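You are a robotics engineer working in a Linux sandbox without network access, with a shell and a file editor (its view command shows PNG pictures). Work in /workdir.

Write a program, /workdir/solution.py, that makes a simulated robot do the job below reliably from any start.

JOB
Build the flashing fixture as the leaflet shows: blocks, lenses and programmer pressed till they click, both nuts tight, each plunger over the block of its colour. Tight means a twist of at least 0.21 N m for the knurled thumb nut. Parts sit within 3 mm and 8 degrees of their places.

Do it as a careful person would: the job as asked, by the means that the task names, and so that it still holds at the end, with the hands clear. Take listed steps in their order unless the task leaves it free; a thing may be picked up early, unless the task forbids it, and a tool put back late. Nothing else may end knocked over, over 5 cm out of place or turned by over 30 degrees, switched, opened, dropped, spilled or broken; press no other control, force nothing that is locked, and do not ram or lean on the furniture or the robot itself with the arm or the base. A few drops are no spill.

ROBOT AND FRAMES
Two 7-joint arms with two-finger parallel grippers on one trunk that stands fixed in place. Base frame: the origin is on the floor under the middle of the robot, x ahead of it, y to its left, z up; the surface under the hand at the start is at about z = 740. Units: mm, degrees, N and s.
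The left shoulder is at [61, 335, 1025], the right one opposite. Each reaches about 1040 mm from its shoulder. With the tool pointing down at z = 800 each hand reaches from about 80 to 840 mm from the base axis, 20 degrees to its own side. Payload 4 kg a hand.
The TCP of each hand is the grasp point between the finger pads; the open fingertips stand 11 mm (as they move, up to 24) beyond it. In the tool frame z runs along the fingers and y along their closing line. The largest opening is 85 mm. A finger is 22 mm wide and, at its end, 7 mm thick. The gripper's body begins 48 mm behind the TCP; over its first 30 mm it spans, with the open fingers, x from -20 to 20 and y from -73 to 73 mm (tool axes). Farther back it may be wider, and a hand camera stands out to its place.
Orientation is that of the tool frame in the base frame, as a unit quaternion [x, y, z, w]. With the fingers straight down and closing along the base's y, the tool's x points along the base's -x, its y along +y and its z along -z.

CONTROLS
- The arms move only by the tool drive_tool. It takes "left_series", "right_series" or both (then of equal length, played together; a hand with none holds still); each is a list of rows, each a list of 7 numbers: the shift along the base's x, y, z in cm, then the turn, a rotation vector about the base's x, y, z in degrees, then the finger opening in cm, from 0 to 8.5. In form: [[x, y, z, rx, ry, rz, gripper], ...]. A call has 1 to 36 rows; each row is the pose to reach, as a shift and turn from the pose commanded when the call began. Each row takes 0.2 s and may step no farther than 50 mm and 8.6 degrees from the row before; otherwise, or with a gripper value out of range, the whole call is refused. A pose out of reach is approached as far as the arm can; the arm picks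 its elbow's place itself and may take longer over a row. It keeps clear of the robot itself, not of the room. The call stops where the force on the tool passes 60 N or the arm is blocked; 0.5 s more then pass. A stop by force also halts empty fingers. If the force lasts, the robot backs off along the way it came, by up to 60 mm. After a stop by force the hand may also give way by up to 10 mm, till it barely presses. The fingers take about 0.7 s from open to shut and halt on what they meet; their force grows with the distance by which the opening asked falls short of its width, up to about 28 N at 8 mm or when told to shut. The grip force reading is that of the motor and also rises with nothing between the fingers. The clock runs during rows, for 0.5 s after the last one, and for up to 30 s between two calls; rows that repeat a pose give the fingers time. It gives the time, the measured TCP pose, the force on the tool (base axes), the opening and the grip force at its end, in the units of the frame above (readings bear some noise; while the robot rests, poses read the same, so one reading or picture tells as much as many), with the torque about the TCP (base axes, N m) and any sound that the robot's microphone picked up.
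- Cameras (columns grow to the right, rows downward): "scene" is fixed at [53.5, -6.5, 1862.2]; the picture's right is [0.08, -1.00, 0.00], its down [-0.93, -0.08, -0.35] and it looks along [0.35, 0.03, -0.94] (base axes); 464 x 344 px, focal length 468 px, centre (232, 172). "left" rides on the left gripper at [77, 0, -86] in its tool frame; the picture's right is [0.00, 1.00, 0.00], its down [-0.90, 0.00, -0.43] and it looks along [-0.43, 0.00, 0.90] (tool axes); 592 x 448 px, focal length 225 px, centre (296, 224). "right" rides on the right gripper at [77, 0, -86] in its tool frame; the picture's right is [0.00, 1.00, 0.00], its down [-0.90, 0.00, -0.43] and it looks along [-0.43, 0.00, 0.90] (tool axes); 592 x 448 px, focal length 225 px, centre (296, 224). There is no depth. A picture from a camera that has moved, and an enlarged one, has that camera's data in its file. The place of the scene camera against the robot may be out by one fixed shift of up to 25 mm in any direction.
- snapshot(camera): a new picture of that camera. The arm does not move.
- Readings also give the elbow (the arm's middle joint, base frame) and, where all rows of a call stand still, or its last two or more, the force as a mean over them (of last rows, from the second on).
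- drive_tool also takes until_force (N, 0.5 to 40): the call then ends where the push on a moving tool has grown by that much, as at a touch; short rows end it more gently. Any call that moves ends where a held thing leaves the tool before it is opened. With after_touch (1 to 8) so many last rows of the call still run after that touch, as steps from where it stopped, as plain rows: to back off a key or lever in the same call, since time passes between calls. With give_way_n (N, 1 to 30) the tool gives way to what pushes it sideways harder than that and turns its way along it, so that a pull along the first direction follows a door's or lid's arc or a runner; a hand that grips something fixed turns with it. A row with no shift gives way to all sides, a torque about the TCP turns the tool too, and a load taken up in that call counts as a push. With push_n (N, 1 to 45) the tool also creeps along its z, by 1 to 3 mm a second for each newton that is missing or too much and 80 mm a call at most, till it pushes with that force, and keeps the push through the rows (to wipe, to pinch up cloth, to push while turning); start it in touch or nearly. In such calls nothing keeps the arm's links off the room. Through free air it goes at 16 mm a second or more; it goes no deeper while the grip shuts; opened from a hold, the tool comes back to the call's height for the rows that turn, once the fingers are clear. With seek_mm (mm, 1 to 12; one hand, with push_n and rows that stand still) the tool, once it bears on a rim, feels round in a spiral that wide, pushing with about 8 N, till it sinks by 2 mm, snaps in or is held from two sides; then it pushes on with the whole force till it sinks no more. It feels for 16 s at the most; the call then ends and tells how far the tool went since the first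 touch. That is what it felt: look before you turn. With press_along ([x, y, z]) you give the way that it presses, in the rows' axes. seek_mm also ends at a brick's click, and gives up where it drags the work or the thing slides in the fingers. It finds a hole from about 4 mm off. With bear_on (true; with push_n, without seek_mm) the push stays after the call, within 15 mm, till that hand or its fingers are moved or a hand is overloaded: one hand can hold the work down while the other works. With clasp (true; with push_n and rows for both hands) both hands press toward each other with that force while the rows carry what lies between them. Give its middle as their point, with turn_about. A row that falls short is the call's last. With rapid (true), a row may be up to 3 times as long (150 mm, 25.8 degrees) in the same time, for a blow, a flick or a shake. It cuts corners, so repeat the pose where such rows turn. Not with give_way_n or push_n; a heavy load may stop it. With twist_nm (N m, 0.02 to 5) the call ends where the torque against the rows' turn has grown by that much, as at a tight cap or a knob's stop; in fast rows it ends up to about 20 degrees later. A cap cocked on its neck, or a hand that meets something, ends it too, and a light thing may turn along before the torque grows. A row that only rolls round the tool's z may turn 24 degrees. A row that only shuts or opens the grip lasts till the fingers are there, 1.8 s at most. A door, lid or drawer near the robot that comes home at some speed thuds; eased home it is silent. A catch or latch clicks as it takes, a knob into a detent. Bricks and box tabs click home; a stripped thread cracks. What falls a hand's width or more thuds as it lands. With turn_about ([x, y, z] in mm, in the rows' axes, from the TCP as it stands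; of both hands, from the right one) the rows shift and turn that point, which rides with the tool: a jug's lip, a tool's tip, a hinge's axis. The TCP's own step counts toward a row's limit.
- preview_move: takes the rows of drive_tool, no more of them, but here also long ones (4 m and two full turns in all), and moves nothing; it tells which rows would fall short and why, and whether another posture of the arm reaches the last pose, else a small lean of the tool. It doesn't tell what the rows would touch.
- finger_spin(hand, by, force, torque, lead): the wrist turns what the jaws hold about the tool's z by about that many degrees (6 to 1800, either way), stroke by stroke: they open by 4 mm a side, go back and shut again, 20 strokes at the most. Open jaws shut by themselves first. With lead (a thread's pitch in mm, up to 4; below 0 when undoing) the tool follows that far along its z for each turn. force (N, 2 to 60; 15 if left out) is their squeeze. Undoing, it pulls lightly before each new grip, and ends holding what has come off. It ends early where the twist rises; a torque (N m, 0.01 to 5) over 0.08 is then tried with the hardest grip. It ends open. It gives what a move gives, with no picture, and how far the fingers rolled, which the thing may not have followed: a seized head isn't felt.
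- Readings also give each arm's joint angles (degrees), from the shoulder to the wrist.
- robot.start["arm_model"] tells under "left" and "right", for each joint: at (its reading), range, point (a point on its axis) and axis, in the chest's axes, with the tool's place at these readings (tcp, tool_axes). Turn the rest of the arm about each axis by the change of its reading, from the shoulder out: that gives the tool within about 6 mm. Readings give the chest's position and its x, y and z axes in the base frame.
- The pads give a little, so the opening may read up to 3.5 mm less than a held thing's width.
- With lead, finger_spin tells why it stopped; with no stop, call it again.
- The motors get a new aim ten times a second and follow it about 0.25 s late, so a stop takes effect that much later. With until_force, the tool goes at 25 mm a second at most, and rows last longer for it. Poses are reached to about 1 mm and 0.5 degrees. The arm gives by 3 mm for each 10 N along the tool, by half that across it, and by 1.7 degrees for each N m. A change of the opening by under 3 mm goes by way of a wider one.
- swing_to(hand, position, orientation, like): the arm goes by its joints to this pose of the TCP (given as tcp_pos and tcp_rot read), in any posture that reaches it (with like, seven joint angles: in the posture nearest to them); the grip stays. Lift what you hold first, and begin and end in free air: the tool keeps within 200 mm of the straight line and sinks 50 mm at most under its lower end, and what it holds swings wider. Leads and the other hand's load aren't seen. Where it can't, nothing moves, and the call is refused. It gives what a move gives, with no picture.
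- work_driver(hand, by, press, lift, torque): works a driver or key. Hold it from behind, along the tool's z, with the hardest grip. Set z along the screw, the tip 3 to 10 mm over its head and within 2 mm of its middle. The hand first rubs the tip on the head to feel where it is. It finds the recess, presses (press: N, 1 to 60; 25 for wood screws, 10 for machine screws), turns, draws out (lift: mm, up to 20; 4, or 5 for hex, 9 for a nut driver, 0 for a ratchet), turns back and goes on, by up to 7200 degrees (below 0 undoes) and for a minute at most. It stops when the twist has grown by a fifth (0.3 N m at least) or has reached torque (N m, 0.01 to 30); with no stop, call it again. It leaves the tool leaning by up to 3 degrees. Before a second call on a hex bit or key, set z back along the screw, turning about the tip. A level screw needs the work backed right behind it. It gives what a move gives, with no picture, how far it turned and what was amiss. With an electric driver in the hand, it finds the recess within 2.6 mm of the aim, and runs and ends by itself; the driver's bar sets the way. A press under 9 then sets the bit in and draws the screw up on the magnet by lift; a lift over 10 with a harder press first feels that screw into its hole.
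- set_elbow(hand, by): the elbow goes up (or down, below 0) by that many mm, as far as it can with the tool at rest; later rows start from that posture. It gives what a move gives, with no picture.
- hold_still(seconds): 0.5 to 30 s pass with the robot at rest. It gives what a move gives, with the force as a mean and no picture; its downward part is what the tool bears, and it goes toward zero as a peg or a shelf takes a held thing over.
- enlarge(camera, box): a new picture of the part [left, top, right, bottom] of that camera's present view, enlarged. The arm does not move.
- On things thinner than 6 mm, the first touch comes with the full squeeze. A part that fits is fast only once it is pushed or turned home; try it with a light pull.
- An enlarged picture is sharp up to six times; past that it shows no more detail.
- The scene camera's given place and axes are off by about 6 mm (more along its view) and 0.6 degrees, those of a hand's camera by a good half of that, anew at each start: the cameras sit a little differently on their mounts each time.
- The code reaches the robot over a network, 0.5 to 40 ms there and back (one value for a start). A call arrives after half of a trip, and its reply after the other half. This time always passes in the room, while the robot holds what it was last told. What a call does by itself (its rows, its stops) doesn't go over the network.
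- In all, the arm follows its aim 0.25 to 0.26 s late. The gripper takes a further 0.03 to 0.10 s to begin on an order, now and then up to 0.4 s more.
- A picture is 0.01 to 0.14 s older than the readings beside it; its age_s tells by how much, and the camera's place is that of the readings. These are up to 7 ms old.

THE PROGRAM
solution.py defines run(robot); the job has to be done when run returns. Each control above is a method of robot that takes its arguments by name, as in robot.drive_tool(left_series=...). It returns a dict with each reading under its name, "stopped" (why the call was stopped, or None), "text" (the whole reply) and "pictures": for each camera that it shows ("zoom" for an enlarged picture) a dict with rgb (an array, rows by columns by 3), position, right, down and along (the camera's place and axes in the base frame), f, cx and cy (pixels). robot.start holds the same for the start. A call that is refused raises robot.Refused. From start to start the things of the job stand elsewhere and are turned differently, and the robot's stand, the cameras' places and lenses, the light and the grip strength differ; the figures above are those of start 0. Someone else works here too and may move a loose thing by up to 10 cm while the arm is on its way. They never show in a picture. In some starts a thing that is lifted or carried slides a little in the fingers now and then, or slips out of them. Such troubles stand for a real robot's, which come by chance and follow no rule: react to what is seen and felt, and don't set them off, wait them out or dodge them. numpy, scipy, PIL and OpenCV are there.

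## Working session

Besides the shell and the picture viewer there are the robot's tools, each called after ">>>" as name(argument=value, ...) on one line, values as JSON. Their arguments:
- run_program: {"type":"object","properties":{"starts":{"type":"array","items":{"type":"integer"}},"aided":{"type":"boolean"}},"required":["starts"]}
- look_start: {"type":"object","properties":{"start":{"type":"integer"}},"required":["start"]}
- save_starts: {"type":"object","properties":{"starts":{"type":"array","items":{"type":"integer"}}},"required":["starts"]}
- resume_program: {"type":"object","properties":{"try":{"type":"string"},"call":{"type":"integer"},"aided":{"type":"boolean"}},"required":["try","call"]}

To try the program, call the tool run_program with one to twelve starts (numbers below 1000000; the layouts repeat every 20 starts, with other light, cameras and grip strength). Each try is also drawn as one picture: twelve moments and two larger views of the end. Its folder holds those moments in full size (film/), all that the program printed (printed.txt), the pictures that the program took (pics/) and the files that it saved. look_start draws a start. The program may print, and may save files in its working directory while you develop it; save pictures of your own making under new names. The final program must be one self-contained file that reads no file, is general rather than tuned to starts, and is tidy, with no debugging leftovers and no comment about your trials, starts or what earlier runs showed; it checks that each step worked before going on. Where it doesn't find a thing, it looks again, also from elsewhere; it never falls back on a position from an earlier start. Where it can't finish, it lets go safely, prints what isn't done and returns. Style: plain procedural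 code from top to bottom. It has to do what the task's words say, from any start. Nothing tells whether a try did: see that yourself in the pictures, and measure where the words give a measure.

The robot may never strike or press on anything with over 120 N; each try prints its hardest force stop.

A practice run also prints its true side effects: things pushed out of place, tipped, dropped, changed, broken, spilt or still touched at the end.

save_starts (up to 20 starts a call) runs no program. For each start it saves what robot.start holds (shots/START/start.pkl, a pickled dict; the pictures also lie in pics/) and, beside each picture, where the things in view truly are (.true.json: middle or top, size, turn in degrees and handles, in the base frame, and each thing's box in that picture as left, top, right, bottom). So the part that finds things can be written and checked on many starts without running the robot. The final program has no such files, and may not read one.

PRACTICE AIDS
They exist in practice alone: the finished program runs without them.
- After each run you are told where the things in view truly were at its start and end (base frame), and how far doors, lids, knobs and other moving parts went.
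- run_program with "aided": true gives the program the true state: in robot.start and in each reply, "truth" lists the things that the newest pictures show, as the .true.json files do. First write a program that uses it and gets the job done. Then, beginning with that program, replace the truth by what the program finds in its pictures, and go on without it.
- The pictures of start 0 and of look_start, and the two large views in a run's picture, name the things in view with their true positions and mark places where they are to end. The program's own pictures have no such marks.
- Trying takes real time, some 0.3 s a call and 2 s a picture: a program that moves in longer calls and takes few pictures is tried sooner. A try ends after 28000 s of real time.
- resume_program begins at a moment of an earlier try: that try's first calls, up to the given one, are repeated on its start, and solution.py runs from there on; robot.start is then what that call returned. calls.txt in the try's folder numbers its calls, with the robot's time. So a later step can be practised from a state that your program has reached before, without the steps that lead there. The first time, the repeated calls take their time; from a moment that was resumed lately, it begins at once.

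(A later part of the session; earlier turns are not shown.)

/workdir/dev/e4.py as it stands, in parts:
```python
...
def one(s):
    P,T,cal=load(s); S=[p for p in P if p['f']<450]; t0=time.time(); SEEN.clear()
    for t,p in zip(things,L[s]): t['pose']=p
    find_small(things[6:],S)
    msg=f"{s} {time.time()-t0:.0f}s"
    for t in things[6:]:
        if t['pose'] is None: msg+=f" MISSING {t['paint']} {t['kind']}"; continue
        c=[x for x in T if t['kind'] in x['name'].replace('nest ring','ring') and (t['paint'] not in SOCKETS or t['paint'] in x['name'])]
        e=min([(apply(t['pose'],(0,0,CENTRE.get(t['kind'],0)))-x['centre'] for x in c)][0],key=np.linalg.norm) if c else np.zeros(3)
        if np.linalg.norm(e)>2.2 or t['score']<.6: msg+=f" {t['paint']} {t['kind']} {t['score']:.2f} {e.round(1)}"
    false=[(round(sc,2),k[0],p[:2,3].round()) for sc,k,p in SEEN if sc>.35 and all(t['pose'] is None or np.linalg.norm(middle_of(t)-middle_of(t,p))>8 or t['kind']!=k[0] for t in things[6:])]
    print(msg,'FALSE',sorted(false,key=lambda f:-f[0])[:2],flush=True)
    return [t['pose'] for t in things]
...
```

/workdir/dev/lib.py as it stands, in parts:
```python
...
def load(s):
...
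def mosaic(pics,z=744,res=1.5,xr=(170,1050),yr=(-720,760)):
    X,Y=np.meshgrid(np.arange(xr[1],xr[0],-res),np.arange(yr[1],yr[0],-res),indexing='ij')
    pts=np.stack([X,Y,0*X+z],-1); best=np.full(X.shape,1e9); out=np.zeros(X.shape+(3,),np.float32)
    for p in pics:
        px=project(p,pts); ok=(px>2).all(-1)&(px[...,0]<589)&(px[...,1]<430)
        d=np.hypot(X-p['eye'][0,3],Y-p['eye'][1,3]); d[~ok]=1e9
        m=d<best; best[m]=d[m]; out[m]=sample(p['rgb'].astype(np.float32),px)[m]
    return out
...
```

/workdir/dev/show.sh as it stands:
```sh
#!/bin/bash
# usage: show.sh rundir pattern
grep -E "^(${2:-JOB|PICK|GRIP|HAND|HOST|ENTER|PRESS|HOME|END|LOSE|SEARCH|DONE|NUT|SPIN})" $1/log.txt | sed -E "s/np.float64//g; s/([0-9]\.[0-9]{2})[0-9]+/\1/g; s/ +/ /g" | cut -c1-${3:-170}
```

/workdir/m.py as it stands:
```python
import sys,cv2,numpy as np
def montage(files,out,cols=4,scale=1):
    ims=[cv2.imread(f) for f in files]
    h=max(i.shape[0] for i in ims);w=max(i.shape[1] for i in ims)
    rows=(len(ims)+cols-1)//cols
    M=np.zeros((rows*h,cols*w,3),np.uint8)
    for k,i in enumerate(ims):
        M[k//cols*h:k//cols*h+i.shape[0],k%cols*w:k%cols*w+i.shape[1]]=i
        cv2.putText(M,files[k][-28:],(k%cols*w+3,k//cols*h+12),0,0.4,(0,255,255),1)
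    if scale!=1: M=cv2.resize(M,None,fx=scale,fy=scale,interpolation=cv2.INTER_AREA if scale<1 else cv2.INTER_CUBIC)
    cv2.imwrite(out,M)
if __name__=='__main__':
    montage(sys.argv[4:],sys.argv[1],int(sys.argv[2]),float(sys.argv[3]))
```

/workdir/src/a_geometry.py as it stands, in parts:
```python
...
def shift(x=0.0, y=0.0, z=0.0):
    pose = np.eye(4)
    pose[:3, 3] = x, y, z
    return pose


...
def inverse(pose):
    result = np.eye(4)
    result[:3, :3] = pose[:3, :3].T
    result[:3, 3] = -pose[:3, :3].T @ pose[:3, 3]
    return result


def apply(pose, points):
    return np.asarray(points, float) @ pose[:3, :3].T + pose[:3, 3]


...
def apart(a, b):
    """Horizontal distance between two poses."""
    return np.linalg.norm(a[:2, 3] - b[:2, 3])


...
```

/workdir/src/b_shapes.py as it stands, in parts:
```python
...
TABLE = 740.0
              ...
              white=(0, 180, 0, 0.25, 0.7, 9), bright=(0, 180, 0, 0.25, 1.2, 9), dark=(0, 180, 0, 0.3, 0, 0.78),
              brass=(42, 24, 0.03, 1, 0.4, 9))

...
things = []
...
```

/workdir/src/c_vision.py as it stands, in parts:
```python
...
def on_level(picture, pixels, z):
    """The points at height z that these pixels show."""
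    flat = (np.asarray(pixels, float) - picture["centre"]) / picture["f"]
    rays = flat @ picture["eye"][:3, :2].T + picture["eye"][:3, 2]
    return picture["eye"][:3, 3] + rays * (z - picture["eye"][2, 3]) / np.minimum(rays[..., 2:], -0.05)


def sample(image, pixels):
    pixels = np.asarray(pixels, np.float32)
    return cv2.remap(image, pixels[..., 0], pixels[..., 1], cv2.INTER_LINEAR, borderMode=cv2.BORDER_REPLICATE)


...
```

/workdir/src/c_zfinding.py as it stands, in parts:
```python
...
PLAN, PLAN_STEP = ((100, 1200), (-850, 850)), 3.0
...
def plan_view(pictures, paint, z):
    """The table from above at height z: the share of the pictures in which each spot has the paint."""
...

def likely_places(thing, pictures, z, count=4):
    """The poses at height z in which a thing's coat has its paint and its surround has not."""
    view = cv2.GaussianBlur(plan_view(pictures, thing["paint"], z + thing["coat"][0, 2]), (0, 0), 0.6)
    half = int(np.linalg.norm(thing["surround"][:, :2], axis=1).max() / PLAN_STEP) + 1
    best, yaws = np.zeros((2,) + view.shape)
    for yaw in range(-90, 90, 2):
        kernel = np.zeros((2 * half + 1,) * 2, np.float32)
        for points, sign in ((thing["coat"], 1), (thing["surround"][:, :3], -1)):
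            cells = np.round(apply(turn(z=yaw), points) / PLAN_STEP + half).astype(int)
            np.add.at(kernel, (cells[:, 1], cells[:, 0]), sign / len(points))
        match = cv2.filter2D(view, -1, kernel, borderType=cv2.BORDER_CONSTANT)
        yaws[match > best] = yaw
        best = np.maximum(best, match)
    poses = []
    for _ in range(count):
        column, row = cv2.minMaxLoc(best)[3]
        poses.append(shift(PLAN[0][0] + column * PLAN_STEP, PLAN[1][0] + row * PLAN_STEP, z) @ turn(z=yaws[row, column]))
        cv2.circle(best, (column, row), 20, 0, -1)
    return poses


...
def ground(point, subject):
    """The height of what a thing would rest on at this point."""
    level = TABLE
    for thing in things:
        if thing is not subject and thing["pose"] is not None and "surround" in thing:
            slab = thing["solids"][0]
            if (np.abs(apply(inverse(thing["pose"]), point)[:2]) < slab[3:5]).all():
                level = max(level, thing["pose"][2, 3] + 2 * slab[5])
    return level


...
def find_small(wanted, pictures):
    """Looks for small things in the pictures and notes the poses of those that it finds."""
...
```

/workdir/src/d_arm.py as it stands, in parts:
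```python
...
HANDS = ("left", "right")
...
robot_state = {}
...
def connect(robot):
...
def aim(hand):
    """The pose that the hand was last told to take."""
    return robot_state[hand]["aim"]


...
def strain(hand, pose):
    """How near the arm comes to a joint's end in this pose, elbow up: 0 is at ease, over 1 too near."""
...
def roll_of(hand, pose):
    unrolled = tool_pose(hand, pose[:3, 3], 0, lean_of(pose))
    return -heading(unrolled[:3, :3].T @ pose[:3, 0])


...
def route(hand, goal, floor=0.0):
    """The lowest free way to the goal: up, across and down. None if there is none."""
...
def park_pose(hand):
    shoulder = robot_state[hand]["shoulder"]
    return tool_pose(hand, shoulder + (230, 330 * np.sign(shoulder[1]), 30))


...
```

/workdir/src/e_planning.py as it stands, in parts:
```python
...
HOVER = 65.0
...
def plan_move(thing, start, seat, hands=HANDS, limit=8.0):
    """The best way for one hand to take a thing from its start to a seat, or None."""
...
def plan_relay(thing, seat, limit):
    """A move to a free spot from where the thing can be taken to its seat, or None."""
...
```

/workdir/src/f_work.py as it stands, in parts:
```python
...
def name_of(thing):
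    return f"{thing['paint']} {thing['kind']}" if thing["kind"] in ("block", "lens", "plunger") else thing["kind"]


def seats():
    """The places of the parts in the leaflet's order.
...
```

```bash
cd /workdir; for s in 1 3 5 14 16 19; do echo == $s; dev/show.sh runs/014_start$s "LOSE|SEARCH|NUT" | tr '\n' ';' | cut -c1-1500; echo; grep -E "heard: [^s]|left the tool" runs/014_start$s/log.txt | sed -E "s/ j\[[^]]*\]//" | cut -c1-210 | head -12; done
```

```text
== 1
LOSE green lens [[ 576. -349. 748.]] None;SEARCH green lens 0.99 None;NUT above 14.52;NUT above 10.65;

  #279 460.7 [734] finge {'by': 1800, 'lead': 1.25, 'torque': 0.35} [490.3, 258.6, 877.7] F[1.5, 2.7, 1.4] g0.1/24.8 heard: thud fingers rolled: 210.0 strokes: 2
SPIN 12.620445628784864  1.98, -0.07] | left_torque: [0.02, -0.01, 0.04] | left_finger_gap: 0.1 | left_grip_force: 24.8 | left_joint angles: [-3.9, 30.3, -18.9, 102.0, 12.0, 50.1, 26.4] | left_elbow: [270.4, 34
== 3
NUT above 15.45;NUT above 11.78;

== 5
LOSE red block [[ 321. -176. 757.]] T[-42.8 -65.1 13.9] yaw 0.0/46.0 tilt 0.0/0;SEARCH red block 0.99 T[ 0.1 -0.4 0.3] yaw 45.9/46.0 tilt 0.5/0;NUT above 19.02;NUT above 15.60;

  #313 569.4 [915] finge {'by': 1800, 'lead': 1.25, 'torque': 0.35} [490.1, 9.2, 881.4] F[-0.3, -0.4, 0.0] g0.0/14.3 heard: thud fingers rolled: 200.0 strokes: 2
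SPIN 13.50473717862144 ce: [0.11, -0.14, 0.11] | left_torque: [0.01, 0.01, 0.01] | left_finger_gap: 36.7 | left_grip_force: 0.0 | left_joint angles: [-40.2, 13.1, 19.3, 90.3, -4.3, 77.3, 4.9] | left_elbow: [133
== 14
LOSE bush [[312. 102. 748.]] T[ -2.4 -74. 7.8] yaw 0.0/-155.0 tilt 0.0/0;SEARCH bush 0.96 T[-0.3 0.2 0.2] yaw 0.0/-155.0 tilt 0.2/0;NUT above 10.07;NUT above 9.72;

== 16
LOSE nut [[347. 205. 747.]] T[ 3.5 67.2 7.9] yaw 0.0/13.0 tilt 0.0/0;SEARCH nut 0.83 T[ 0.4 -0.4 0.7] yaw -0.0/13.0 tilt 0.7/0;NUT above 11.48;NUT above 14.88;

== 19
NUT above 9.51;NUT above 10.52;
```

```bash
cd /workdir; for s in 1 5 14 19 16; do echo == $s; dev/show.sh runs/014_start$s "JOB|HOME|HOST|HAND|DONE" 120 | sed -n '/DONE 16/,$p' | head -${N:-13} | sed -E 's/yaw.*//' ; done; grep -A12 "ENTER 0 \[-0.45 -0.97" runs/014_start3/log.txt | cut -c1-260 | head -8
```

```text
== 1
DONE 16 True 303
JOB red plunger slide right 4.7 12.0 [ 1.64 0. 19.12 -0. -125. -0. ]
HAND red plunger [-0.19 -0. 0.27 -0. 0.1 0. ] 0.98 T[-0.3 0.2 0.5] 
HOST [-1.06 -0.39 0.29] (0.50, (0.83)) T[-0.1 -0.1 1.1] 
HOME False [ 0.09 1. 33.42 0.07 0.11 0.12] [-0.3 1.4 0.1]
HAND red plunger [-0.25 0.03 0.19 -0.09 0.88 0.15] 0.97 T[-0.5 0.7 0.2] 
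HOST [-0.44 0.13 -0.29] (0.16, (0.83)) T[-0.2 -1. 1.3] 
HOME False [-0.01 -0.9 33.32 0.33 -0.17 0.39] [ 0.3 -0.4 -0.3]
HOME False [ 0.59 -0.38 33.32 0.21 -0.15 0.14] [ 0.2 -0.3 1.7]
HOME False [ 1.29 0.49 33.02 0.07 0.11 0.12] [0. 0.3 1.2]
HAND red plunger [-0.37 0.08 0.01 -0.21 1.97 0.34] 0.98 T[-0.9 1. 0.1] 
HOST [-0.36 -0.17 -0.31] (0.16, (0.83)) T[-0.1 -1.3 1.3] 
HOME False [ 0.7 -0.6 33.43 0.46 0.06 0.04] [ 0.3 -1.1 1.4]
== 5
DONE 16 True 317
JOB red plunger slide right 3.8 3.0 [ 9.01 0. 24.28 -0. -125. -0. ]
HAND red plunger [-0.13 -0.03 0.34 -0.13 0.56 0.19] 0.97 T[-0. -0.2 0.5] 
HOST [-1.65 1.1 -0.71] (0.63, (0.50)) T[-1.7 -0.2 0.7] 
HOME False [-0.21 0.11 34.16 0.18 0.11 0.07] [0.5 0.9 0.5]
HAND red plunger [-0.29 -0.32 0.11 0.3 2.21 -0.48] 0.97 T[-0.3 -0.5 0.3] 
HOST [-0.85 0.9 -0.11] (0.42, (0.45)) T[-2.5 0.6 0.8] 
HOME False [ 0.05 0.43 34.48 0.14 0.06 -0.01] [-0.2 0.3 0.3]
HOME False [ 0.45 0.48 34.38 0.06 0.15 0.21] [ 0.4 -0.4 0.5]
HOME False [ 0.24 0.67 34.08 -0.25 -0.33 -0.11] [ 0. -0.3 1.1]
HAND red plunger [ 0.1 -0.07 -0.7 0.25 0.11 -0.4 ] 0.96 T[ 0.5 -0.4 -0.2] 
HOST [-0.92 0.27 -0.27] (0.37, (0.45)) T[-2.6 -0. 0.8] 
HOME False [ 0.1 -0.18 34.21 -0.24 -0.17 0. ] [-0.6 -0.1 0.5]
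== 14
DONE 16 True 176
DONE 17 False 176
DONE 18 False 176
JOB blue plunger rest left 4.1 0.0 [-10.8 0. 20.07 0. 101. 0. ]
HAND blue plunger [-0.01 -0.01 0.02 0.01 -0.01 0.04] 0.82 T[-0.6 -0.1 -0.4] 
JOB blue plunger slide right 3.1 6.0 [ -7.78 0. 23.42 0. 125. 0. ]
HAND blue plunger [ 0.02 0.01 0.07 -0.02 0.18 -0.03] 0.95 T[ 0.9 0.1 -0.5] 
HOST [-1.26 -1.01 -0.09] (0.57, (0.45)) T[0.6 0.2 0.7] 
HOME False [-0.25 -1.44 37.29 0.13 -0.29 0.08] [-0.6 -0.4 1.3]
HAND blue plunger [ 0.02 0. 0.06 -0.03 0.14 -0.05] 0.96 T[ 0.7 -0.5 -0.6] 
HOST [0.01 0.47 0.18] (0.40, (0.46)) T[0.6 0.7 0.7] 
HOME False [-0.05 -0.44 37.39 0.32 -0.29 0.01] [-0.4 0.3 0.3]
HOME False [-0.1 -0.15 37.29 0.27 -0.02 0.06] [-0.3 0.2 1.6]
== 19
DONE 16 True 165
JOB red plunger slide right 3.8 6.0 [ -5.66 0. 23.63 0. 135. 0. ]
HAND red plunger [ 0.04 -0. 0.03 0. 0.26 0. ] 0.98 T[-0.5 0.2 -0.6] 
HOST [-0.55 -0.65 -0.14] (0.77, (0.37)) T[-0.1 0.2 0.1] 
HOME False [-0.44 0.33 36.49 -0.03 0.19 0.03] [ 0.5 -0.9 0.3]
HAND red plunger [ 0.01 -0.01 0.05 0.02 0.24 0.02] 0.98 T[-0.5 0.2 -0.6] 
HOST [-0.46 0.04 0.05] (0.60, (0.36)) T[-0.6 0.3 0.1] 
HOME False [ 0.06 -0.29 35.2 0.02 -0.1 -0.09] [-0.7 -0.2 0.7]
HOME False [-0.42 0.28 34.9 0.05 -0.13 -0. ] [-0.7 0.1 1.4]
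HOME False [-0.35 0.73 34.9 0.05 -0.13 -0. ] [ 0.9 -0.4 1.3]
HAND red plunger [ 0.03 0.01 -0.21 0.1 -1.78 0.11] 0.98 T[ 0.2 1.2 -0.6] 
HOST [ 0.02 -0.03 0.15] (0.39, (0.37)) T[-0.5 0.2 0.1] 
HOME False [-0.36 0.49 34.88 0.24 -0.13 0.07] [ 0.5 -0.3 0.2]
== 16
DONE 16 True 172
JOB red plunger rest right 4.2 0.0 [-10.8 0. 20.07 0. 101. 0. ]
HAND red plunger [-0.12 0.01 0.15 -0. 0. -0.01] 0.79 T[-0.2 -0.3 -0.5] 
JOB red plunger slide right 3.1 6.0 [ -7.78 0. 23.42 0. 125. 0. ]
HAND red plunger [-0.01 0. 0.08 0.01 0.15 0.02] 0.97 T[ 0.3 -0.3 -0.1] 
HOST [-0.14 -0.73 0.03] (0.73, (0.57)) T[-0.7 -1. 0.4] 
HOME True [0.9 0.4 5.78 0.16 0.19 0.3 ] [-1.3 2.7 -0.3]
DONE 17 True 206
JOB yellow plunger rest right 5.4 0.0 [-12.98 0. 12.73 0. 68. 0. ]
HAND yellow plunger [ 0.02 0.02 -0.02 0.01 0.07 -0.02] 0.90 T[-0.5 0.4 0.7] 
JOB yellow plunger slide right 3.2 6.0 [ -7.78 0. 23.42 0. 125. 0. ]
HAND yellow plunger [-0.01 0.03 0.16 -0.07 0.37 -0.1 ] 0.99 T[ 0.4 -0.5 -0.1] 
HOST [ 0.12 -0.25 -0.05] (0.66, (0.42)) T[-0.5 -1.3 0.4] 
ENTER 0 [-0.45 -0.97  0.04  0.09 -0.24 -0.07]
  #381 816.7 [1391] drive {'left_series': 10, 'until_force': 7} [502.2, 48.0, 893.5] F[-0.3, 0.1, 3.9] g22.1/36.9 j[9, 54, 6, 77, -52, 87, -42]
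  #382 817.8 [1395] drive {'left_series': 6, 'until_force': 9} [502.2, 48.2, 893.6] F[-0.3, 0.3, 0.7] g22.1/36.7 j[9, 54, 6, 77, -51, 86, -42] stopped in row 3 (left hand): the force on the tool changed by as much as was asked; the commanded pose now lies on t
  #383 818.9 [1398] drive {'left_series': 6, 'until_force': 9} [502.1, 48.5, 893.5] F[0.3, 1.3, 0.3] g22.1/36.8 j[9, 54, 5, 77, -51, 86, -42] stopped in row 3 (left hand): the force on the tool changed by as much as was asked; the commanded pose now lies on th
  #384 820.0 [1402] drive {'left_series': 6, 'until_force': 9} [500.8, 48.4, 893.5] F[-0.2, -0.4, 0.3] g22.1/36.7 j[9, 53, 5, 77, -51, 86, -41] stopped in row 3 (left hand): the force on the tool changed by as much as was asked; the commanded pose now lies on 
HOME False [-0.55 -0.47 34.34 -0.27 -0.44 -0.11] [-0.2 -0.4  0.3]
  #385 820.7 [1404] drive {'left_series': 1} [499.4, 48.3, 902.0] F[-0.2, 0.8, -0.9] g22.1/36.7 j[9, 53, 5, 77, -51, 87, -43]
  #386 821.7 [1405] drive {'left_series': 2} [500.1, 47.7, 909.6] F[-0.2, 0.3, -0.3] g22.1/36.5 j[9, 52, 5, 77, -51, 87, -43]
```

View /workdir/runs/014_start3/film.png

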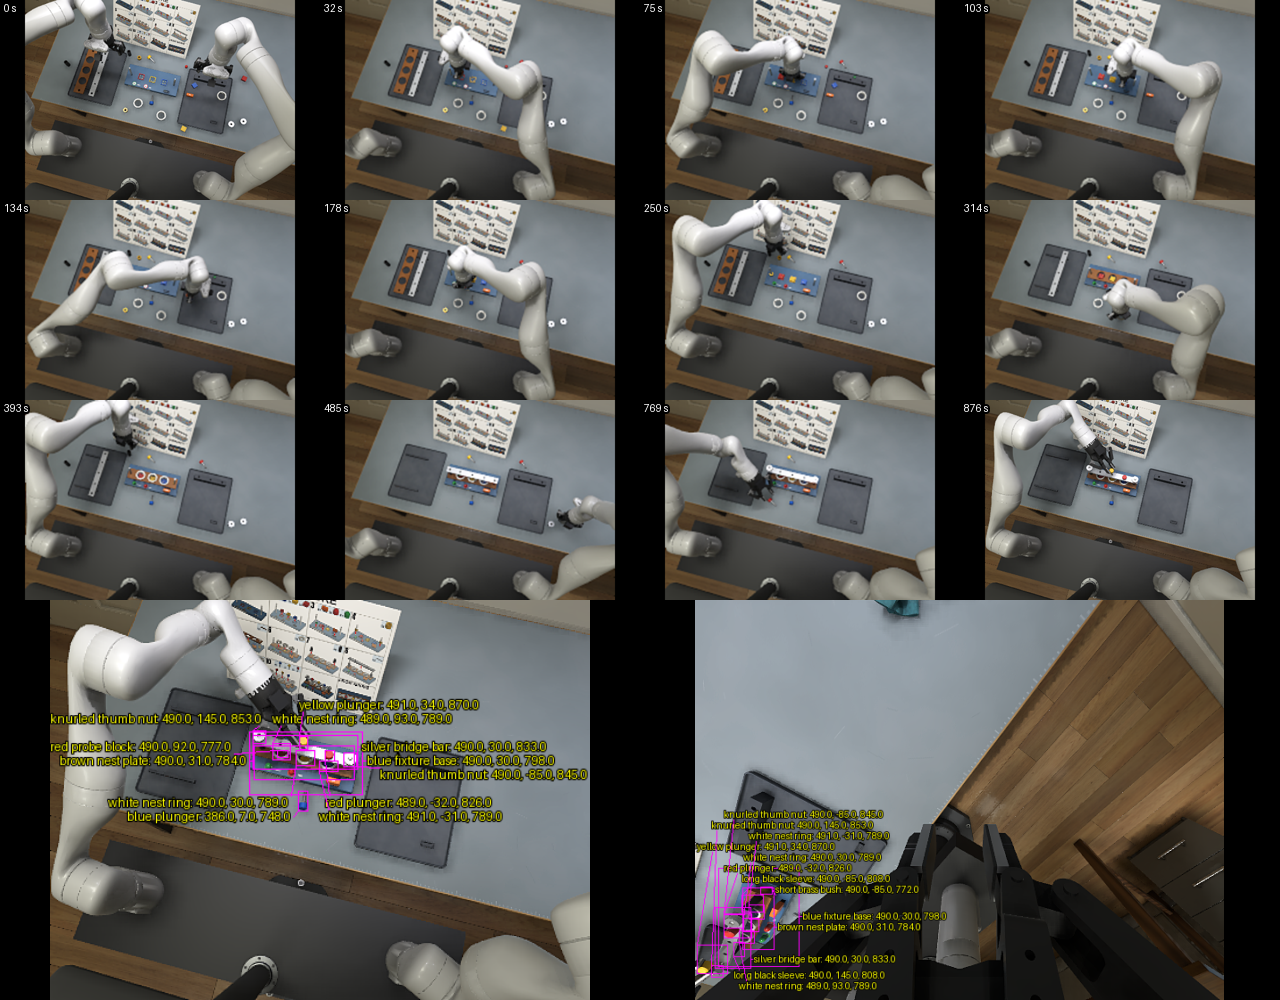

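```bash
cd /workdir; for s in 14 16 19 1 5; do echo == $s; grep -E "finge \{" runs/014_start$s/log.txt | sed -E "s/\{'by.*0.35\}//; s/ F\[[^]]*\]//; s/j\[.*, ([-0-9]+)\]/j7=\1/" | cut -c1-190; done; echo; cat runs/014_start*/log.txt | grep -E "^(HAND|GRIP)" | sed -E 's/np.float64//; s/T\[.*//; s/None//' | python3 -c "
import sys,re,numpy as np,collections
np.set_printoptions(precision=2,suppress=True,linewidth=150)
D=collections.defaultdict(list)
for l in sys.stdin:
    m=re.match(r'(\w+) (?:red |yellow |blue |green )?(\w+) \[(.*)\] (\S+)',l); D[m[1],m[2]].append([*map(float,m[3].split()),float(m[4])])
for k in sorted(D):
    a=np.array(D[k])[:,[0,1,2,4,6]]; print(k,len(a),'mean',a.mean(0),'max',np.abs(a[:,:4]).max(0),'minb',a[:,4].min().round(2))
"; cat runs/014_start*/log.txt | grep -E "^(PRESS)" | sed -E 's/([0-9]\.[0-9])[0-9]+/\1/; s/PRESS //' | tr '\n' ';'; echo; dev/show.sh runs/014_start1 "JOB|PICK|DONE|LOSE|GRIP" | head -30 | cut -c1-110
```

```text
== 14
  #146 281.0 [427] finge  [602.7, 122.6, 873.2] g44.9/0.0 j7=165 fingers rolled: 910.0 strokes: 6
  #147 340.7 [531] finge  [602.9, 122.5, 871.1] g44.9/0.1 j7=166 fingers rolled: 720.0 strokes: 5
  #148 400.3 [653] finge  [603.3, 123.1, 868.9] g44.9/0.2 j7=166 fingers rolled: 720.0 strokes: 5
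  #149 422.4 [686] finge  [603.0, 122.9, 868.8] g44.9/0.1 j7=31 fingers rolled: 11.0 strokes: 2
  #169 514.9 [837] finge  [373.0, 121.8, 872.2] g45.0/0.0 j7=-168 fingers rolled: 910.0 strokes: 6
  #170 575.2 [940] finge  [372.7, 122.0, 870.5] g45.0/0.2 j7=-169 fingers rolled: 720.0 strokes: 5
  #171 634.9 [1067] finge  [373.5, 122.2, 868.4] g45.0/0.1 j7=-169 fingers rolled: 720.0 strokes: 5
  #172 659.0 [1113] finge  [372.9, 121.5, 868.4] g45.3/0.0 j7=-4 fingers rolled: 41.0 strokes: 2
== 16
  #144 270.6 [419] finge  [540.0, 295.5, 874.8] g44.6/0.1 j7=171 fingers rolled: 930.0 strokes: 6
  #145 342.1 [561] finge  [540.4, 295.0, 872.2] g44.6/0.0 j7=170 fingers rolled: 900.0 strokes: 6
  #146 406.9 [695] finge  [539.9, 295.1, 870.9] g44.6/0.2 j7=87 fingers rolled: 608.0 strokes: 6
  #147 473.3 [809] finge  [540.4, 295.6, 873.1] g44.8/0.0 j7=60 fingers rolled: 294.0 strokes: 9
  #168 527.5 [880] finge  [529.8, 63.2, 882.6] g0.0/20.6 j7=-5 fingers rolled: 180.0 strokes: 2
== 19
  #134 259.5 [458] finge  [440.0, 145.1, 873.1] g44.3/0.0 j7=169 fingers rolled: 930.0 strokes: 6
  #135 331.3 [580] finge  [439.7, 146.0, 870.3] g44.3/0.0 j7=170 fingers rolled: 900.0 strokes: 6
  #136 404.5 [739] finge  [438.9, 145.5, 868.5] g44.3/0.2 j7=93 fingers rolled: 608.0 strokes: 7
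  #137 428.6 [791] finge  [439.4, 145.4, 869.1] g44.3/0.0 j7=171 fingers rolled: 90.0 strokes: 4
  #158 520.6 [960] finge  [440.6, -84.6, 874.7] g44.6/0.0 j7=-175 fingers rolled: 930.0 strokes: 6
  #159 592.6 [1104] finge  [439.4, -85.2, 871.6] g44.6/0.0 j7=-175 fingers rolled: 900.0 strokes: 6
  #160 657.5 [1253] finge  [440.0, -83.9, 869.8] g44.6/0.0 j7=-103 fingers rolled: 608.0 strokes: 6
  #161 699.7 [1345] finge  [439.6, -84.8, 870.8] g44.8/0.0 j7=-58 fingers rolled: 303.0 strokes: 5
== 1
  #279 460.7 [734] finge  [490.3, 258.6, 877.7] g0.1/24.8 j7=26 heard: thud fingers rolled: 210.0 strokes: 2
  #299 511.3 [804] finge  [491.0, 0.7, 877.1] g0.0/22.5 j7=-12 fingers rolled: 190.0 strokes: 2
== 5
  #292 487.7 [793] finge  [490.0, 245.3, 880.3] g45.0/0.1 j7=175 fingers rolled: 630.0 strokes: 6
  #293 517.8 [845] finge  [488.9, 244.8, 883.0] g0.0/20.3 j7=27 fingers rolled: 180.0 strokes: 2
  #313 569.4 [915] finge  [490.1, 9.2, 881.4] g0.0/14.3 j7=-4 heard: thud fingers rolled: 200.0 strokes: 2

('GRIP', 'bar') 6 mean [-0.26  0.06  0.32 -0.11  1.  ] max [1.11 0.37 0.5  0.27] minb 1.0
('GRIP', 'block') 8 mean [-0.3  -0.2   0.68 -0.18  0.85] max [1.32 0.67 1.3  3.33] minb 0.73
('GRIP', 'bush') 12 mean [ 0.08  0.11  0.17 -0.13  0.94] max [0.46 0.43 0.76 0.81] minb 0.86
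('GRIP', 'lens') 6 mean [-1.29 -0.31  1.33  0.95  0.93] max [3.94 0.89 4.11 2.35] minb 0.86
('GRIP', 'nut') 12 mean [-0.12 -0.01 -0.14  0.02  0.94] max [1.06 0.71 0.36 0.34] minb 0.85
('GRIP', 'plate') 6 mean [-0.08  0.09  0.01 -0.17  0.98] max [0.34 0.39 0.16 0.21] minb 0.96
('GRIP', 'plunger') 14 mean [-0.02  0.07 -0.3   0.12  0.89] max [0.35 0.49 0.6  1.19] minb 0.75
('GRIP', 'programmer') 2 mean [ 0.13  0.2   0.02 -0.21  0.91] max [1.12 0.27 0.48 1.64] minb 0.88
('GRIP', 'ring') 9 mean [ 0.31 -0.04 -0.26 -0.01  0.96] max [0.87 0.68 0.56 0.68] minb 0.92
('GRIP', 'sleeve') 12 mean [-0.03  0.03 -0.19 -0.17  0.88] max [1.6  0.49 1.05 1.55] minb 0.73
('HAND', 'bar') 6 mean [-0.02  0.01  0.09 -0.04  0.96] max [0.06 0.04 0.13 0.06] minb 0.92
('HAND', 'block') 8 mean [0.21 0.09 0.2  0.61 0.84] max [1.25 0.31 1.71 3.93] minb 0.72
('HAND', 'bush') 12 mean [ 0.03 -0.   -0.01  0.04  0.94] max [0.61 0.05 0.59 0.52] minb 0.81
('HAND', 'lens') 5 mean [ 0.8   0.07 -0.7   1.15  0.98] max [2.42 0.18 2.16 2.31] minb 0.97
('HAND', 'nut') 12 mean [-0.12  0.01  0.14 -0.04  0.87] max [0.28 0.07 0.31 0.19] minb 0.81
('HAND', 'plate') 6 mean [0.26 0.04 0.68 0.22 0.92] max [0.38 0.06 4.94 0.43] minb 0.88
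('HAND', 'plunger') 24 mean [-0.09 -0.01  0.12  0.53  0.95] max [0.43 0.32 0.91 2.31] minb 0.8
('HAND', 'programmer') 2 mean [ 0.15  0.03 -0.1   0.15  0.87] max [0.29 0.08 0.2  0.31] minb 0.79
('HAND', 'ring') 9 mean [ 0.01  0.01 -0.02  0.04  0.93] max [0.04 0.04 0.05 0.12] minb 0.87
('HAND', 'sleeve') 12 mean [ 0.1  -0.01 -0.41  0.2   0.88] max [2.58 0.09 4.35 1.74] minb 0.79
12 0.0 snap;12 0.1 snap;12 0.5 snap;12 0.8 snap;12 0.0 snap;12 0.4 snap;12 0.6 snap;12 0.5 snap;12 -0.0 snap;12 2.3 snap;12 0.1 snap;12 0.0 snap;12 1.6 snap;12 -0.2 snap;12 -0.1 snap;
JOB red block click left 2.2 0.0 [ 0. 0. 31.88 -0. -180. -0. ]
PICK red block [ 0.05 0.65 0.25 -0.32 -0.24 -0.35] 0.99 T[ 0.1 -0. 0.8] yaw 89.3/-91.0 tilt 0.0/0
GRIP red block [-0.94 -0.05 1.05 0.02 -0.79 -0.12] 0.86
DONE 0 True 23
JOB yellow block click right 2.1 0.0 [ 0. 0. 31.88 -0. -180. -0. ]
PICK yellow block [-0.37 0.47 -0.23 0.36 0.19 -0.75] 0.99 None
GRIP yellow block [-0.56 0.01 0.95 0. -0.44 -0.03] 0.85
DONE 1 True 43
JOB blue block click right 4.7 0.0 [ 3.22 0. 33.04 -0. -168. -0. ]
JOB blue block click right 4.7 0.0 [ 3.22 0. 33.04 -0. -168. -0. ]
JOB blue block click right 4.7 0.0 [ 3.22 0. 33.04 -0. -168. -0. ]
JOB blue block click right 4.7 0.0 [ 3.22 0. 33.04 -0. -168. -0. ]
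JOB blue block click right 4.7 0.0 [ 3.22 0. 33.04 -0. -168. -0. ]
JOB blue block click right 4.7 0.0 [ 3.22 0. 33.04 -0. -168. -0. ]
JOB blue block click right 4.7 0.0 [ 3.22 0. 33.04 -0. -168. -0. ]
JOB blue block click right 4.7 0.0 [ 3.22 0. 33.04 -0. -168. -0. ]
DONE 2 False 43
JOB programmer click right 1.5 0.0 [ 0. 0. 34.27 -0. -180. -0. ]
PICK programmer [-1.02 1.81 0.72 -0.5 0.45 -0.32] 0.81 None
GRIP programmer [-0.86 0.12 0.48 0.19 -1.64 0. ] 0.93
DONE 3 True 61
JOB red lens click left 3.1 0.0 [ 0. 0. 25.75 -0. -180. -0. ]
JOB red lens click left 3.1 0.0 [ 0. 0. 25.75 -0. -180. -0. ]
JOB red lens click left 3.1 0.0 [ 0. 0. 25.75 -0. -180. -0. ]
JOB red lens click left 3.1 0.0 [ 0. 0. 25.75 -0. -180. -0. ]
JOB red lens click left 3.1 0.0 [ 0. 0. 25.75 -0. -180. -0. ]
JOB red lens click left 3.1 0.0 [ 0. 0. 25.75 -0. -180. -0. ]
JOB red lens click left 3.1 0.0 [ 0. 0. 25.75 -0. -180. -0. ]
JOB red lens click left 3.1 0.0 [ 0. 0. 25.75 -0. -180. -0. ]
DONE 4 False 62
```

```bash
cd /workdir; for s in 14 16 19; do echo == $s; grep -E "^SPIN" runs/014_start$s/log.txt | sed -E "s/^SPIN (.....).*(left_torque: [^|]*).*(right_torque: [^|]*).*chest axes[^|]*/\1 \2 \3/; s/^SPIN (.....).*(right_torque: [^|]*).*chest axes[^|]*/\1 \2/" | cut -c1-250; done; grep -h "^HAND plate\|^HAND sleeve" runs/014_start*/log.txt | awk '{ if (length($0)>0) print substr($0,1,130)}' | grep -E " (-?[1-9])\.[0-9]+ +(-?[0-9.]+) +(-?[0-9.]+) +(-?[0-9.]+) *\]"
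```

```text
== 14
7.177 left_torque: [0.01, 0.01, 0.02]  right_torque: [-0.02, 0.01, -0.01] | fingers rolled: 910.0 | strokes: 6
5.077 left_torque: [0.04, -0.01, -0.02]  right_torque: [0.01, -0.03, 0.0] | fingers rolled: 720.0 | strokes: 5
2.877 left_torque: [0.02, -0.02, 0.02]  right_torque: [0.03, 0.0, 0.03] | fingers rolled: 720.0 | strokes: 5
2.777 left_torque: [-0.01, -0.01, 0.01]  right_torque: [-0.01, 0.03, 0.01] | fingers rolled: 11.0 | strokes: 2 | stopped: the twist at the wrist rose to the torque asked for
7.825 left_torque: [0.01, 0.01, 0.03]  right_torque: [-0.01, 0.01, 0.02] | fingers rolled: 910.0 | strokes: 6
6.125 left_torque: [-0.04, 0.02, 0.0]  right_torque: [-0.01, 0.0, 0.05] | fingers rolled: 720.0 | strokes: 5
4.025 left_torque: [0.05, 0.02, -0.01]  right_torque: [-0.02, -0.02, -0.02] | fingers rolled: 720.0 | strokes: 5
4.025 left_torque: [-0.01, -0.01, -0.01]  right_torque: [-0.02, 0.0, -0.03] | fingers rolled: 41.0 | strokes: 2 | stopped: the twist at the wrist rose to the torque asked for
== 16
8.287 left_torque: [0.0, -0.01, 0.03]  right_torque: [0.0, -0.03, -0.02] | fingers rolled: 930.0 | strokes: 6
5.687 left_torque: [0.02, 0.01, -0.04]  right_torque: [-0.03, 0.0, 0.05] | fingers rolled: 900.0 | strokes: 6
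4.387 left_torque: [0.02, 0.01, -0.01]  right_torque: [0.01, 0.01, 0.0] | fingers rolled: 608.0 | strokes: 6
6.587 left_torque: [-0.01, -0.03, -0.02]  right_torque: [-0.03, 0.01, 0.03] | fingers rolled: 294.0 | strokes: 9 | stopped: the twist at the wrist rose to the torque asked for
17.38 left_torque: [0.03, 0.01, 0.01]  right_torque: [0.04, 0.02, 0.01] | fingers rolled: 180.0 | strokes: 2 | stopped: the grip shut on nothing
== 19
7.516 left_torque: [0.0, 0.01, -0.01]  right_torque: [0.03, 0.01, -0.01] | fingers rolled: 930.0 | strokes: 6
4.716 left_torque: [0.02, -0.01, 0.0]  right_torque: [-0.01, 0.0, -0.03] | fingers rolled: 900.0 | strokes: 6
2.916 left_torque: [0.02, 0.01, 0.0]  right_torque: [-0.02, 0.0, 0.05] | fingers rolled: 608.0 | strokes: 7
3.516 right_torque: [0.04, -0.01, 0.03] | fingers rolled: 90.0 | strokes: 4 | stopped: the twist at the wrist rose to the torque asked for
6.420 left_torque: [0.01, 0.03, -0.02]  right_torque: [-0.01, 0.03, 0.01] | fingers rolled: 930.0 | strokes: 6
3.320 left_torque: [-0.05, 0.01, 0.0]  right_torque: [-0.03, 0.01, -0.03] | fingers rolled: 900.0 | strokes: 6
1.520 left_torque: [-0.02, 0.02, -0.01]  right_torque: [-0.02, 0.02, 0.01] | fingers rolled: 608.0 | strokes: 6
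2.520 right_torque: [-0.01, -0.02, 0.03] | fingers rolled: 303.0 | strokes: 5 | stopped: the twist at the wrist rose to the torque asked for
HAND sleeve [ 2.58  0.09 -4.35 -0.15  1.74 -0.  ] 0.8448857665061951 T[-1.1  0.  -4.1] yaw 171.6/-55.0 tilt 0.2/0
HAND plate [ 0.04  0.06  4.94 -0.03  0.01  0.02] 0.9559046626091003 T[-0.2 -1.   5. ] yaw 90.2/-90.0 tilt 0.0/0
HAND sleeve [-0.12  0.04 -2.86 -0.12 -0.55  0.02] 0.9369849562644958 T[-0.5 -0.4 -3.4] yaw 172.7/67.0 tilt 0.2/1
```

```bash
cd /workdir; cat > dev/p2.py <<'EOF'
# offline: plan + route through a whole build
exec(open('/workdir/dev/lib.py').read())
from multiprocessing import Pool
cv2.setNumThreads(1)
A=pickle.load(open('dev/all.pkl','rb'))
class R: pass
def log(*a): pass
def go(hand,goal,tag,msgs):
    other=HANDS[hand=='left']
    if apart(aim(other),park_pose(other))>30:
        if route(other,park_pose(other)) is None: msgs.append(f'PARK-{other}')
        robot_state[other]['aim']=park_pose(other)
    r=route(hand,goal)
    if r is None: msgs.append(f"ROUTE-{tag}-{hand} {aim(hand)[:3,3].round()} r{roll_of(hand,aim(hand)):.0f} s{strain(hand,aim(hand)):.2f} > {goal[:3,3].round()} r{roll_of(hand,goal):.0f} s{strain(hand,goal):.2f}")
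    robot_state[hand]['aim']=goal
    return len(r or [])
def one(s):
    d=(glob.glob(f'/workdir/runs/01[01]_start{s}'))[0]
    r=R(); r.start=pickle.load(open(d+'/start.pkl','rb')); connect(r)
    for t,p in zip(things,A[s]): t['pose']=p
    for h in HANDS: robot_state[h]['aim']=park_pose(h)
    msgs=[]; t0=time.time(); n=0; relays=0
    for seat in seats():
        seat['pose']=seat['host']['pose']@seat['place']
        t=[t for t in things if (t['kind'],t['paint'])==(seat['kind'],seat['paint']) and not t['fitted']][0]
        for _ in range(3):
            if t['pose'] is None: break
            p=plan_move(t,t['pose'],seat) or plan_relay(t,seat,8)
            if p is None: msgs.append(f"NONE-{name_of(t)}{t['pose'][:2,3].round()}"); break
            h=p['hand']; arm=robot_state[h]; r.start[h+'_finger_gap']=p['gap']
            n+=go(h,shift(z=HOVER)@p['start']@inverse(p['grip']),'to '+name_of(t),msgs)
            arm.update(held=t,grip=p['grip']); t['pose']=None; r.start[h+'_finger_gap']=p['width']
            n+=go(h,shift(z=p['seat']['depth']+12)@p['end']@inverse(p['grip']),'with '+name_of(t),msgs)
            arm.update(held=None,aim=shift(z=HOVER+p['release'])@p['end']@inverse(p['grip'])); t['pose']=p['end']
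            if p['seat'] is seat: break
            relays+=1
        t['pose']=seat['pose']; t['fitted']=True
    print(s,n,'rows',relays,'relays',round(time.time()-t0),'s',*msgs,sep=' | ' ,flush=True)
with Pool(2) as p: p.map(one,[int(a) for a in sys.argv[1:]] or range(20),1)
EOF
export OMP_NUM_THREADS=1 OPENBLAS_NUM_THREADS=1; timeout 550 python3 dev/p2.py | cut -c1-420
```

```text
1 | 764 | rows | 2 | relays | 12 | s | ROUTE-to blue block-right [490. 130. 861.] r43 s0.24 > [ 764. -225.  839.] r-82 s0.95 | ROUTE-to red lens-left [ 290.  660. 1055.] r-0 s0.00 > [ 290. -329.  830.] r2 s0.81
0 | 774 | rows | 2 | relays | 14 | s | NONE-blue plunger[ 268. -321.]
3 | 744 | rows | 1 | relays | 9 | s
2 | 591 | rows | 1 | relays | 13 | s | NONE-red lens[ 355. -423.] | ROUTE-to green lens-left [ 290.  660. 1055.] r-0 s0.00 > [ 224. -343.  831.] r57 s0.76
5 | 750 | rows | 1 | relays | 8 | s
4 | 652 | rows | 1 | relays | 13 | s | ROUTE-to nut-left [ 290.  660. 1055.] r-0 s0.00 > [ 406. -264.  832.] r-7 s0.77 | NONE-blue plunger[ 599. -219.]
6 | 607 | rows | 2 | relays | 16 | s | ROUTE-to green lens-right [ 290. -660. 1055.] r0 s0.00 > [ 727. -118.  831.] r-14 s0.82 | NONE-red plunger[488. -12.]
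7 | 704 | rows | 2 | relays | 14 | s | NONE-green lens[750.  67.]
9 | 698 | rows | 0 | relays | 6 | s
8 | 704 | rows | 2 | relays | 8 | s
10 | 635 | rows | 1 | relays | 7 | s
11 | 654 | rows | 2 | relays | 9 | s | ROUTE-to yellow plunger-left [536. 152. 929.] r54 s0.71 > [470.  39. 833.] r-97 s0.29
12 | 670 | rows | 1 | relays | 8 | s
13 | 691 | rows | 2 | relays | 18 | s | NONE-blue plunger[ 480. -317.]
15 | 684 | rows | 1 | relays | 8 | s
14 | 652 | rows | 1 | relays | 27 | s | NONE-red plunger[ 622. -263.] | NONE-yellow plunger[ 594. -394.]
16 | 751 | rows | 4 | relays | 11 | s | ROUTE-to blue block-right [ 290. -660. 1055.] r0 s0.00 > [ 802. -201.  838.] r-39 s0.83
17 | 603 | rows | 0 | relays | 15 | s | NONE-red lens[ 378. -137.]
19 | 710 | rows | 0 | relays | 7 | s
18 | 611 | rows | 1 | relays | 27 | s | NONE-blue block[ 561. -213.] | NONE-red plunger[ 623. -323.] | NONE-yellow plunger[ 533. -404.]
```

```bash
cd /workdir; python3 - <<'EOF'
s=open('src/b_shapes.py').read()
s=s.replace("              brass=(42, 24, 0.03, 1, 0.4, 9))","              brass=(42, 24, 0.03, 1, 0.4, 9), table=(0, 180, 0, 0.22, 0.5, 1.7))")
open('src/b_shapes.py','w').write(s)
s=open('src/c_zfinding.py').read()
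s=s.replace('''def likely_places(''','''def plan_cells(points):
    return (points[..., :2] - (PLAN[0][0], PLAN[1][0])) / PLAN_STEP


def find_table(pictures):
    """Notes the mask of the table's top in the plan view."""
    bare = np.uint8(plan_view(pictures, "table", TABLE) > 0.5)
    for thing in things:
        if thing["pose"] is not None:
            cv2.fillConvexPoly(bare, cv2.convexHull(np.int32(plan_cells(apply(thing["pose"], thing["skin"])))), 1)
    _, labels, boxes, _ = cv2.connectedComponentsWithStats(cv2.morphologyEx(bare, cv2.MORPH_OPEN, np.ones((5, 5))))
    cells = np.argwhere(labels == 1 + np.argmax(boxes[1:, 4]))[:, ::-1]
    table = cv2.fillConvexPoly(np.zeros(bare.shape, np.float32), cv2.convexHull(np.int32(cells)), 1)
    robot_state["table"] = cv2.distanceTransform(np.uint8(table), cv2.DIST_L2, 5) * PLAN_STEP


def from_edge(points):
    """How far points lie inside the table's edge."""
    return sample(robot_state["table"], plan_cells(points))


def likely_places(''').replace('"""Notes the mask of the table\'s top in the plan view."""','"""Notes for each spot of the plan view how far inside the table\'s edge it lies."""')
s=s.replace('''    for thing in things:
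        if thing["pose"] is not None:
            strange[silhouette''','''    strange[from_edge(on_level(picture, np.moveaxis(np.indices(strange.shape)[::-1], 0, -1), TABLE)) < 7] = 0
    for thing in things:
        if thing["pose"] is not None:
            strange[silhouette''')
open('src/c_zfinding.py','w').write(s)
s=open('dev/e4.py').read()
s=s.replace("    find_small(things[6:],S)","    find_table(S); cv2.imwrite(f'/tmp/table{s}.png',np.uint8(mosaic(S,740,3,(100,1200),(-850,850))[...,::-1]*np.where(robot_state['table'].T[::-1,::-1][:367,:567,None]>7,1,.4)))\n    find_small(things[6:],S)")
open('dev/e4.py','w').write(s)
EOF
export OMP_NUM_THREADS=1 OPENBLAS_NUM_THREADS=1; timeout 570 python3 dev/e4.py | sed -E 's/np.float[0-9]+//g; s/array//g; s/ +/ /g' | cut -c1-330; python3 m.py a.png 5 0.45 $(for i in $(seq 0 19); do echo /tmp/table$i.png; done)
```

```text
0 11s blue plunger 0.51 [0.5 2.2 3.5] FALSE [((0.52), 'bush', ([544., -62.])), ((0.51), 'plunger', ([540., -54.]))]
1 15s blue plunger 0.48 [ 2.1 -0.7 -4. ] FALSE [((0.46), 'bush', ([352., 81.])), ((0.45), 'bush', ([352., 81.]))]
2 9s FALSE [((0.54), 'nut', ([ 658., -275.])), ((0.51), 'lens', ([282., -35.]))]
3 13s FALSE [((0.54), 'bush', ([617., 83.])), ((0.54), 'bush', ([617., 82.]))]
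4 12s blue plunger 0.55 [ 1.2 -2.4 3.7] FALSE [((0.51), 'bush', ([381., 38.])), ((0.49), 'bush', ([381., 37.]))]
5 12s MISSING orange programmer red plunger 0.61 [1.8 0.8 1.1] yellow plunger 0.52 [1.2 1.7 0.8] white nut 0.58 [-0.8 0.3 0.7] FALSE [((0.56), 'plunger', ([ 276., -240.])), ((0.5), 'ring', ([699., -75.]))]
6 14s red plunger 0.47 [-1.2 -2.6 3.3] yellow plunger 0.53 [-0. -0.5 0.2] white ring 0.51 [ 1. -1.1 -0.5] FALSE [((0.48), 'lens', ([492., -18.])), ((0.47), 'lens', ([491., -19.]))]
7 11s MISSING red plunger yellow plunger 0.57 [ 0.7 0.7 -2.3] white ring 0.60 [ 0.2 -0.2 -0.3] white ring 0.58 [-0.1 1.1 0. ] FALSE [((0.52), 'bush', ([578., -84.])), ((0.52), 'bush', ([579., -84.]))]
8 11s red plunger 0.63 [2.3 0. 1. ] yellow plunger 0.56 [ 0.2 -0.1 -0.6] blue plunger 0.53 [-0.1 2. 0.6] FALSE [((0.59), 'nut', ([732., 443.])), ((0.48), 'bush', ([732., 447.]))]
9 14s MISSING orange programmer FALSE [((0.45), 'lens', ([331., 128.])), ((0.44), 'lens', ([329., 129.]))]
10 13s orange programmer 0.41 [0. 0. 0.] MISSING red plunger yellow plunger 0.58 [0.4 1.7 0.8] FALSE [((0.64), 'lens', ([309., -53.])), ((0.49), 'bush', ([715., 429.]))]
11 11s blue plunger 0.56 [-1. -0.1 3.1] FALSE [((0.56), 'lens', ([541., 23.])), ((0.5), 'nut', ([384., 422.]))]
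12 11s yellow plunger 0.55 [-0.8 2.1 0.4] FALSE [((0.51), 'bush', ([594., 2.])), ((0.51), 'bush', ([594., 1.]))]
13 12s yellow plunger 0.57 [-2. 0.4 0.2] blue plunger 0.56 [-0.5 0. 2.7] FALSE [((0.61), 'lens', ([ 721., -171.])), ((0.58), 'lens', ([ 721., -171.]))]
14 11s red plunger 0.59 [ 0.7 -0. 0.9] yellow plunger 0.58 [-0.3 1.7 0.4] FALSE [((0.47), 'plunger', ([ 281., -175.])), ((0.44), 'lens', ([ 626., -261.]))]
15 15s FALSE [((0.51), 'ring', ([737., -67.])), ((0.49), 'bush', ([402., 70.]))]
16 13s yellow plunger 0.55 [-0.4 -1.3 -2.4] FALSE [((0.6), 'nut', ([398., 487.])), ((0.56), 'lens', ([ 576., -258.]))]
17 14s red plunger 0.57 [-0.6 0.5 0.3] MISSING blue plunger FALSE [((0.53), 'bush', ([287., 70.])), ((0.49), 'bush', ([287., 69.]))]
18 12s red plunger 0.56 [-0.8 -0.3 1. ] yellow plunger 0.49 [ 0.8 2.4 -3.5] blue plunger 0.55 [-1.8 0.2 2.9] FALSE [((0.46), 'ring', ([ 708., -149.])), ((0.43), 'bush', ([282., 4.]))]
19 12s yellow plunger 0.63 [ 0.3 -2.1 3.4] blue plunger 0.74 [ 1.7 -1.5 0.3] FALSE [((0.49), 'plunger', ([ 352., -276.])), ((0.48), 'lens', ([ 308., -439.]))]
```

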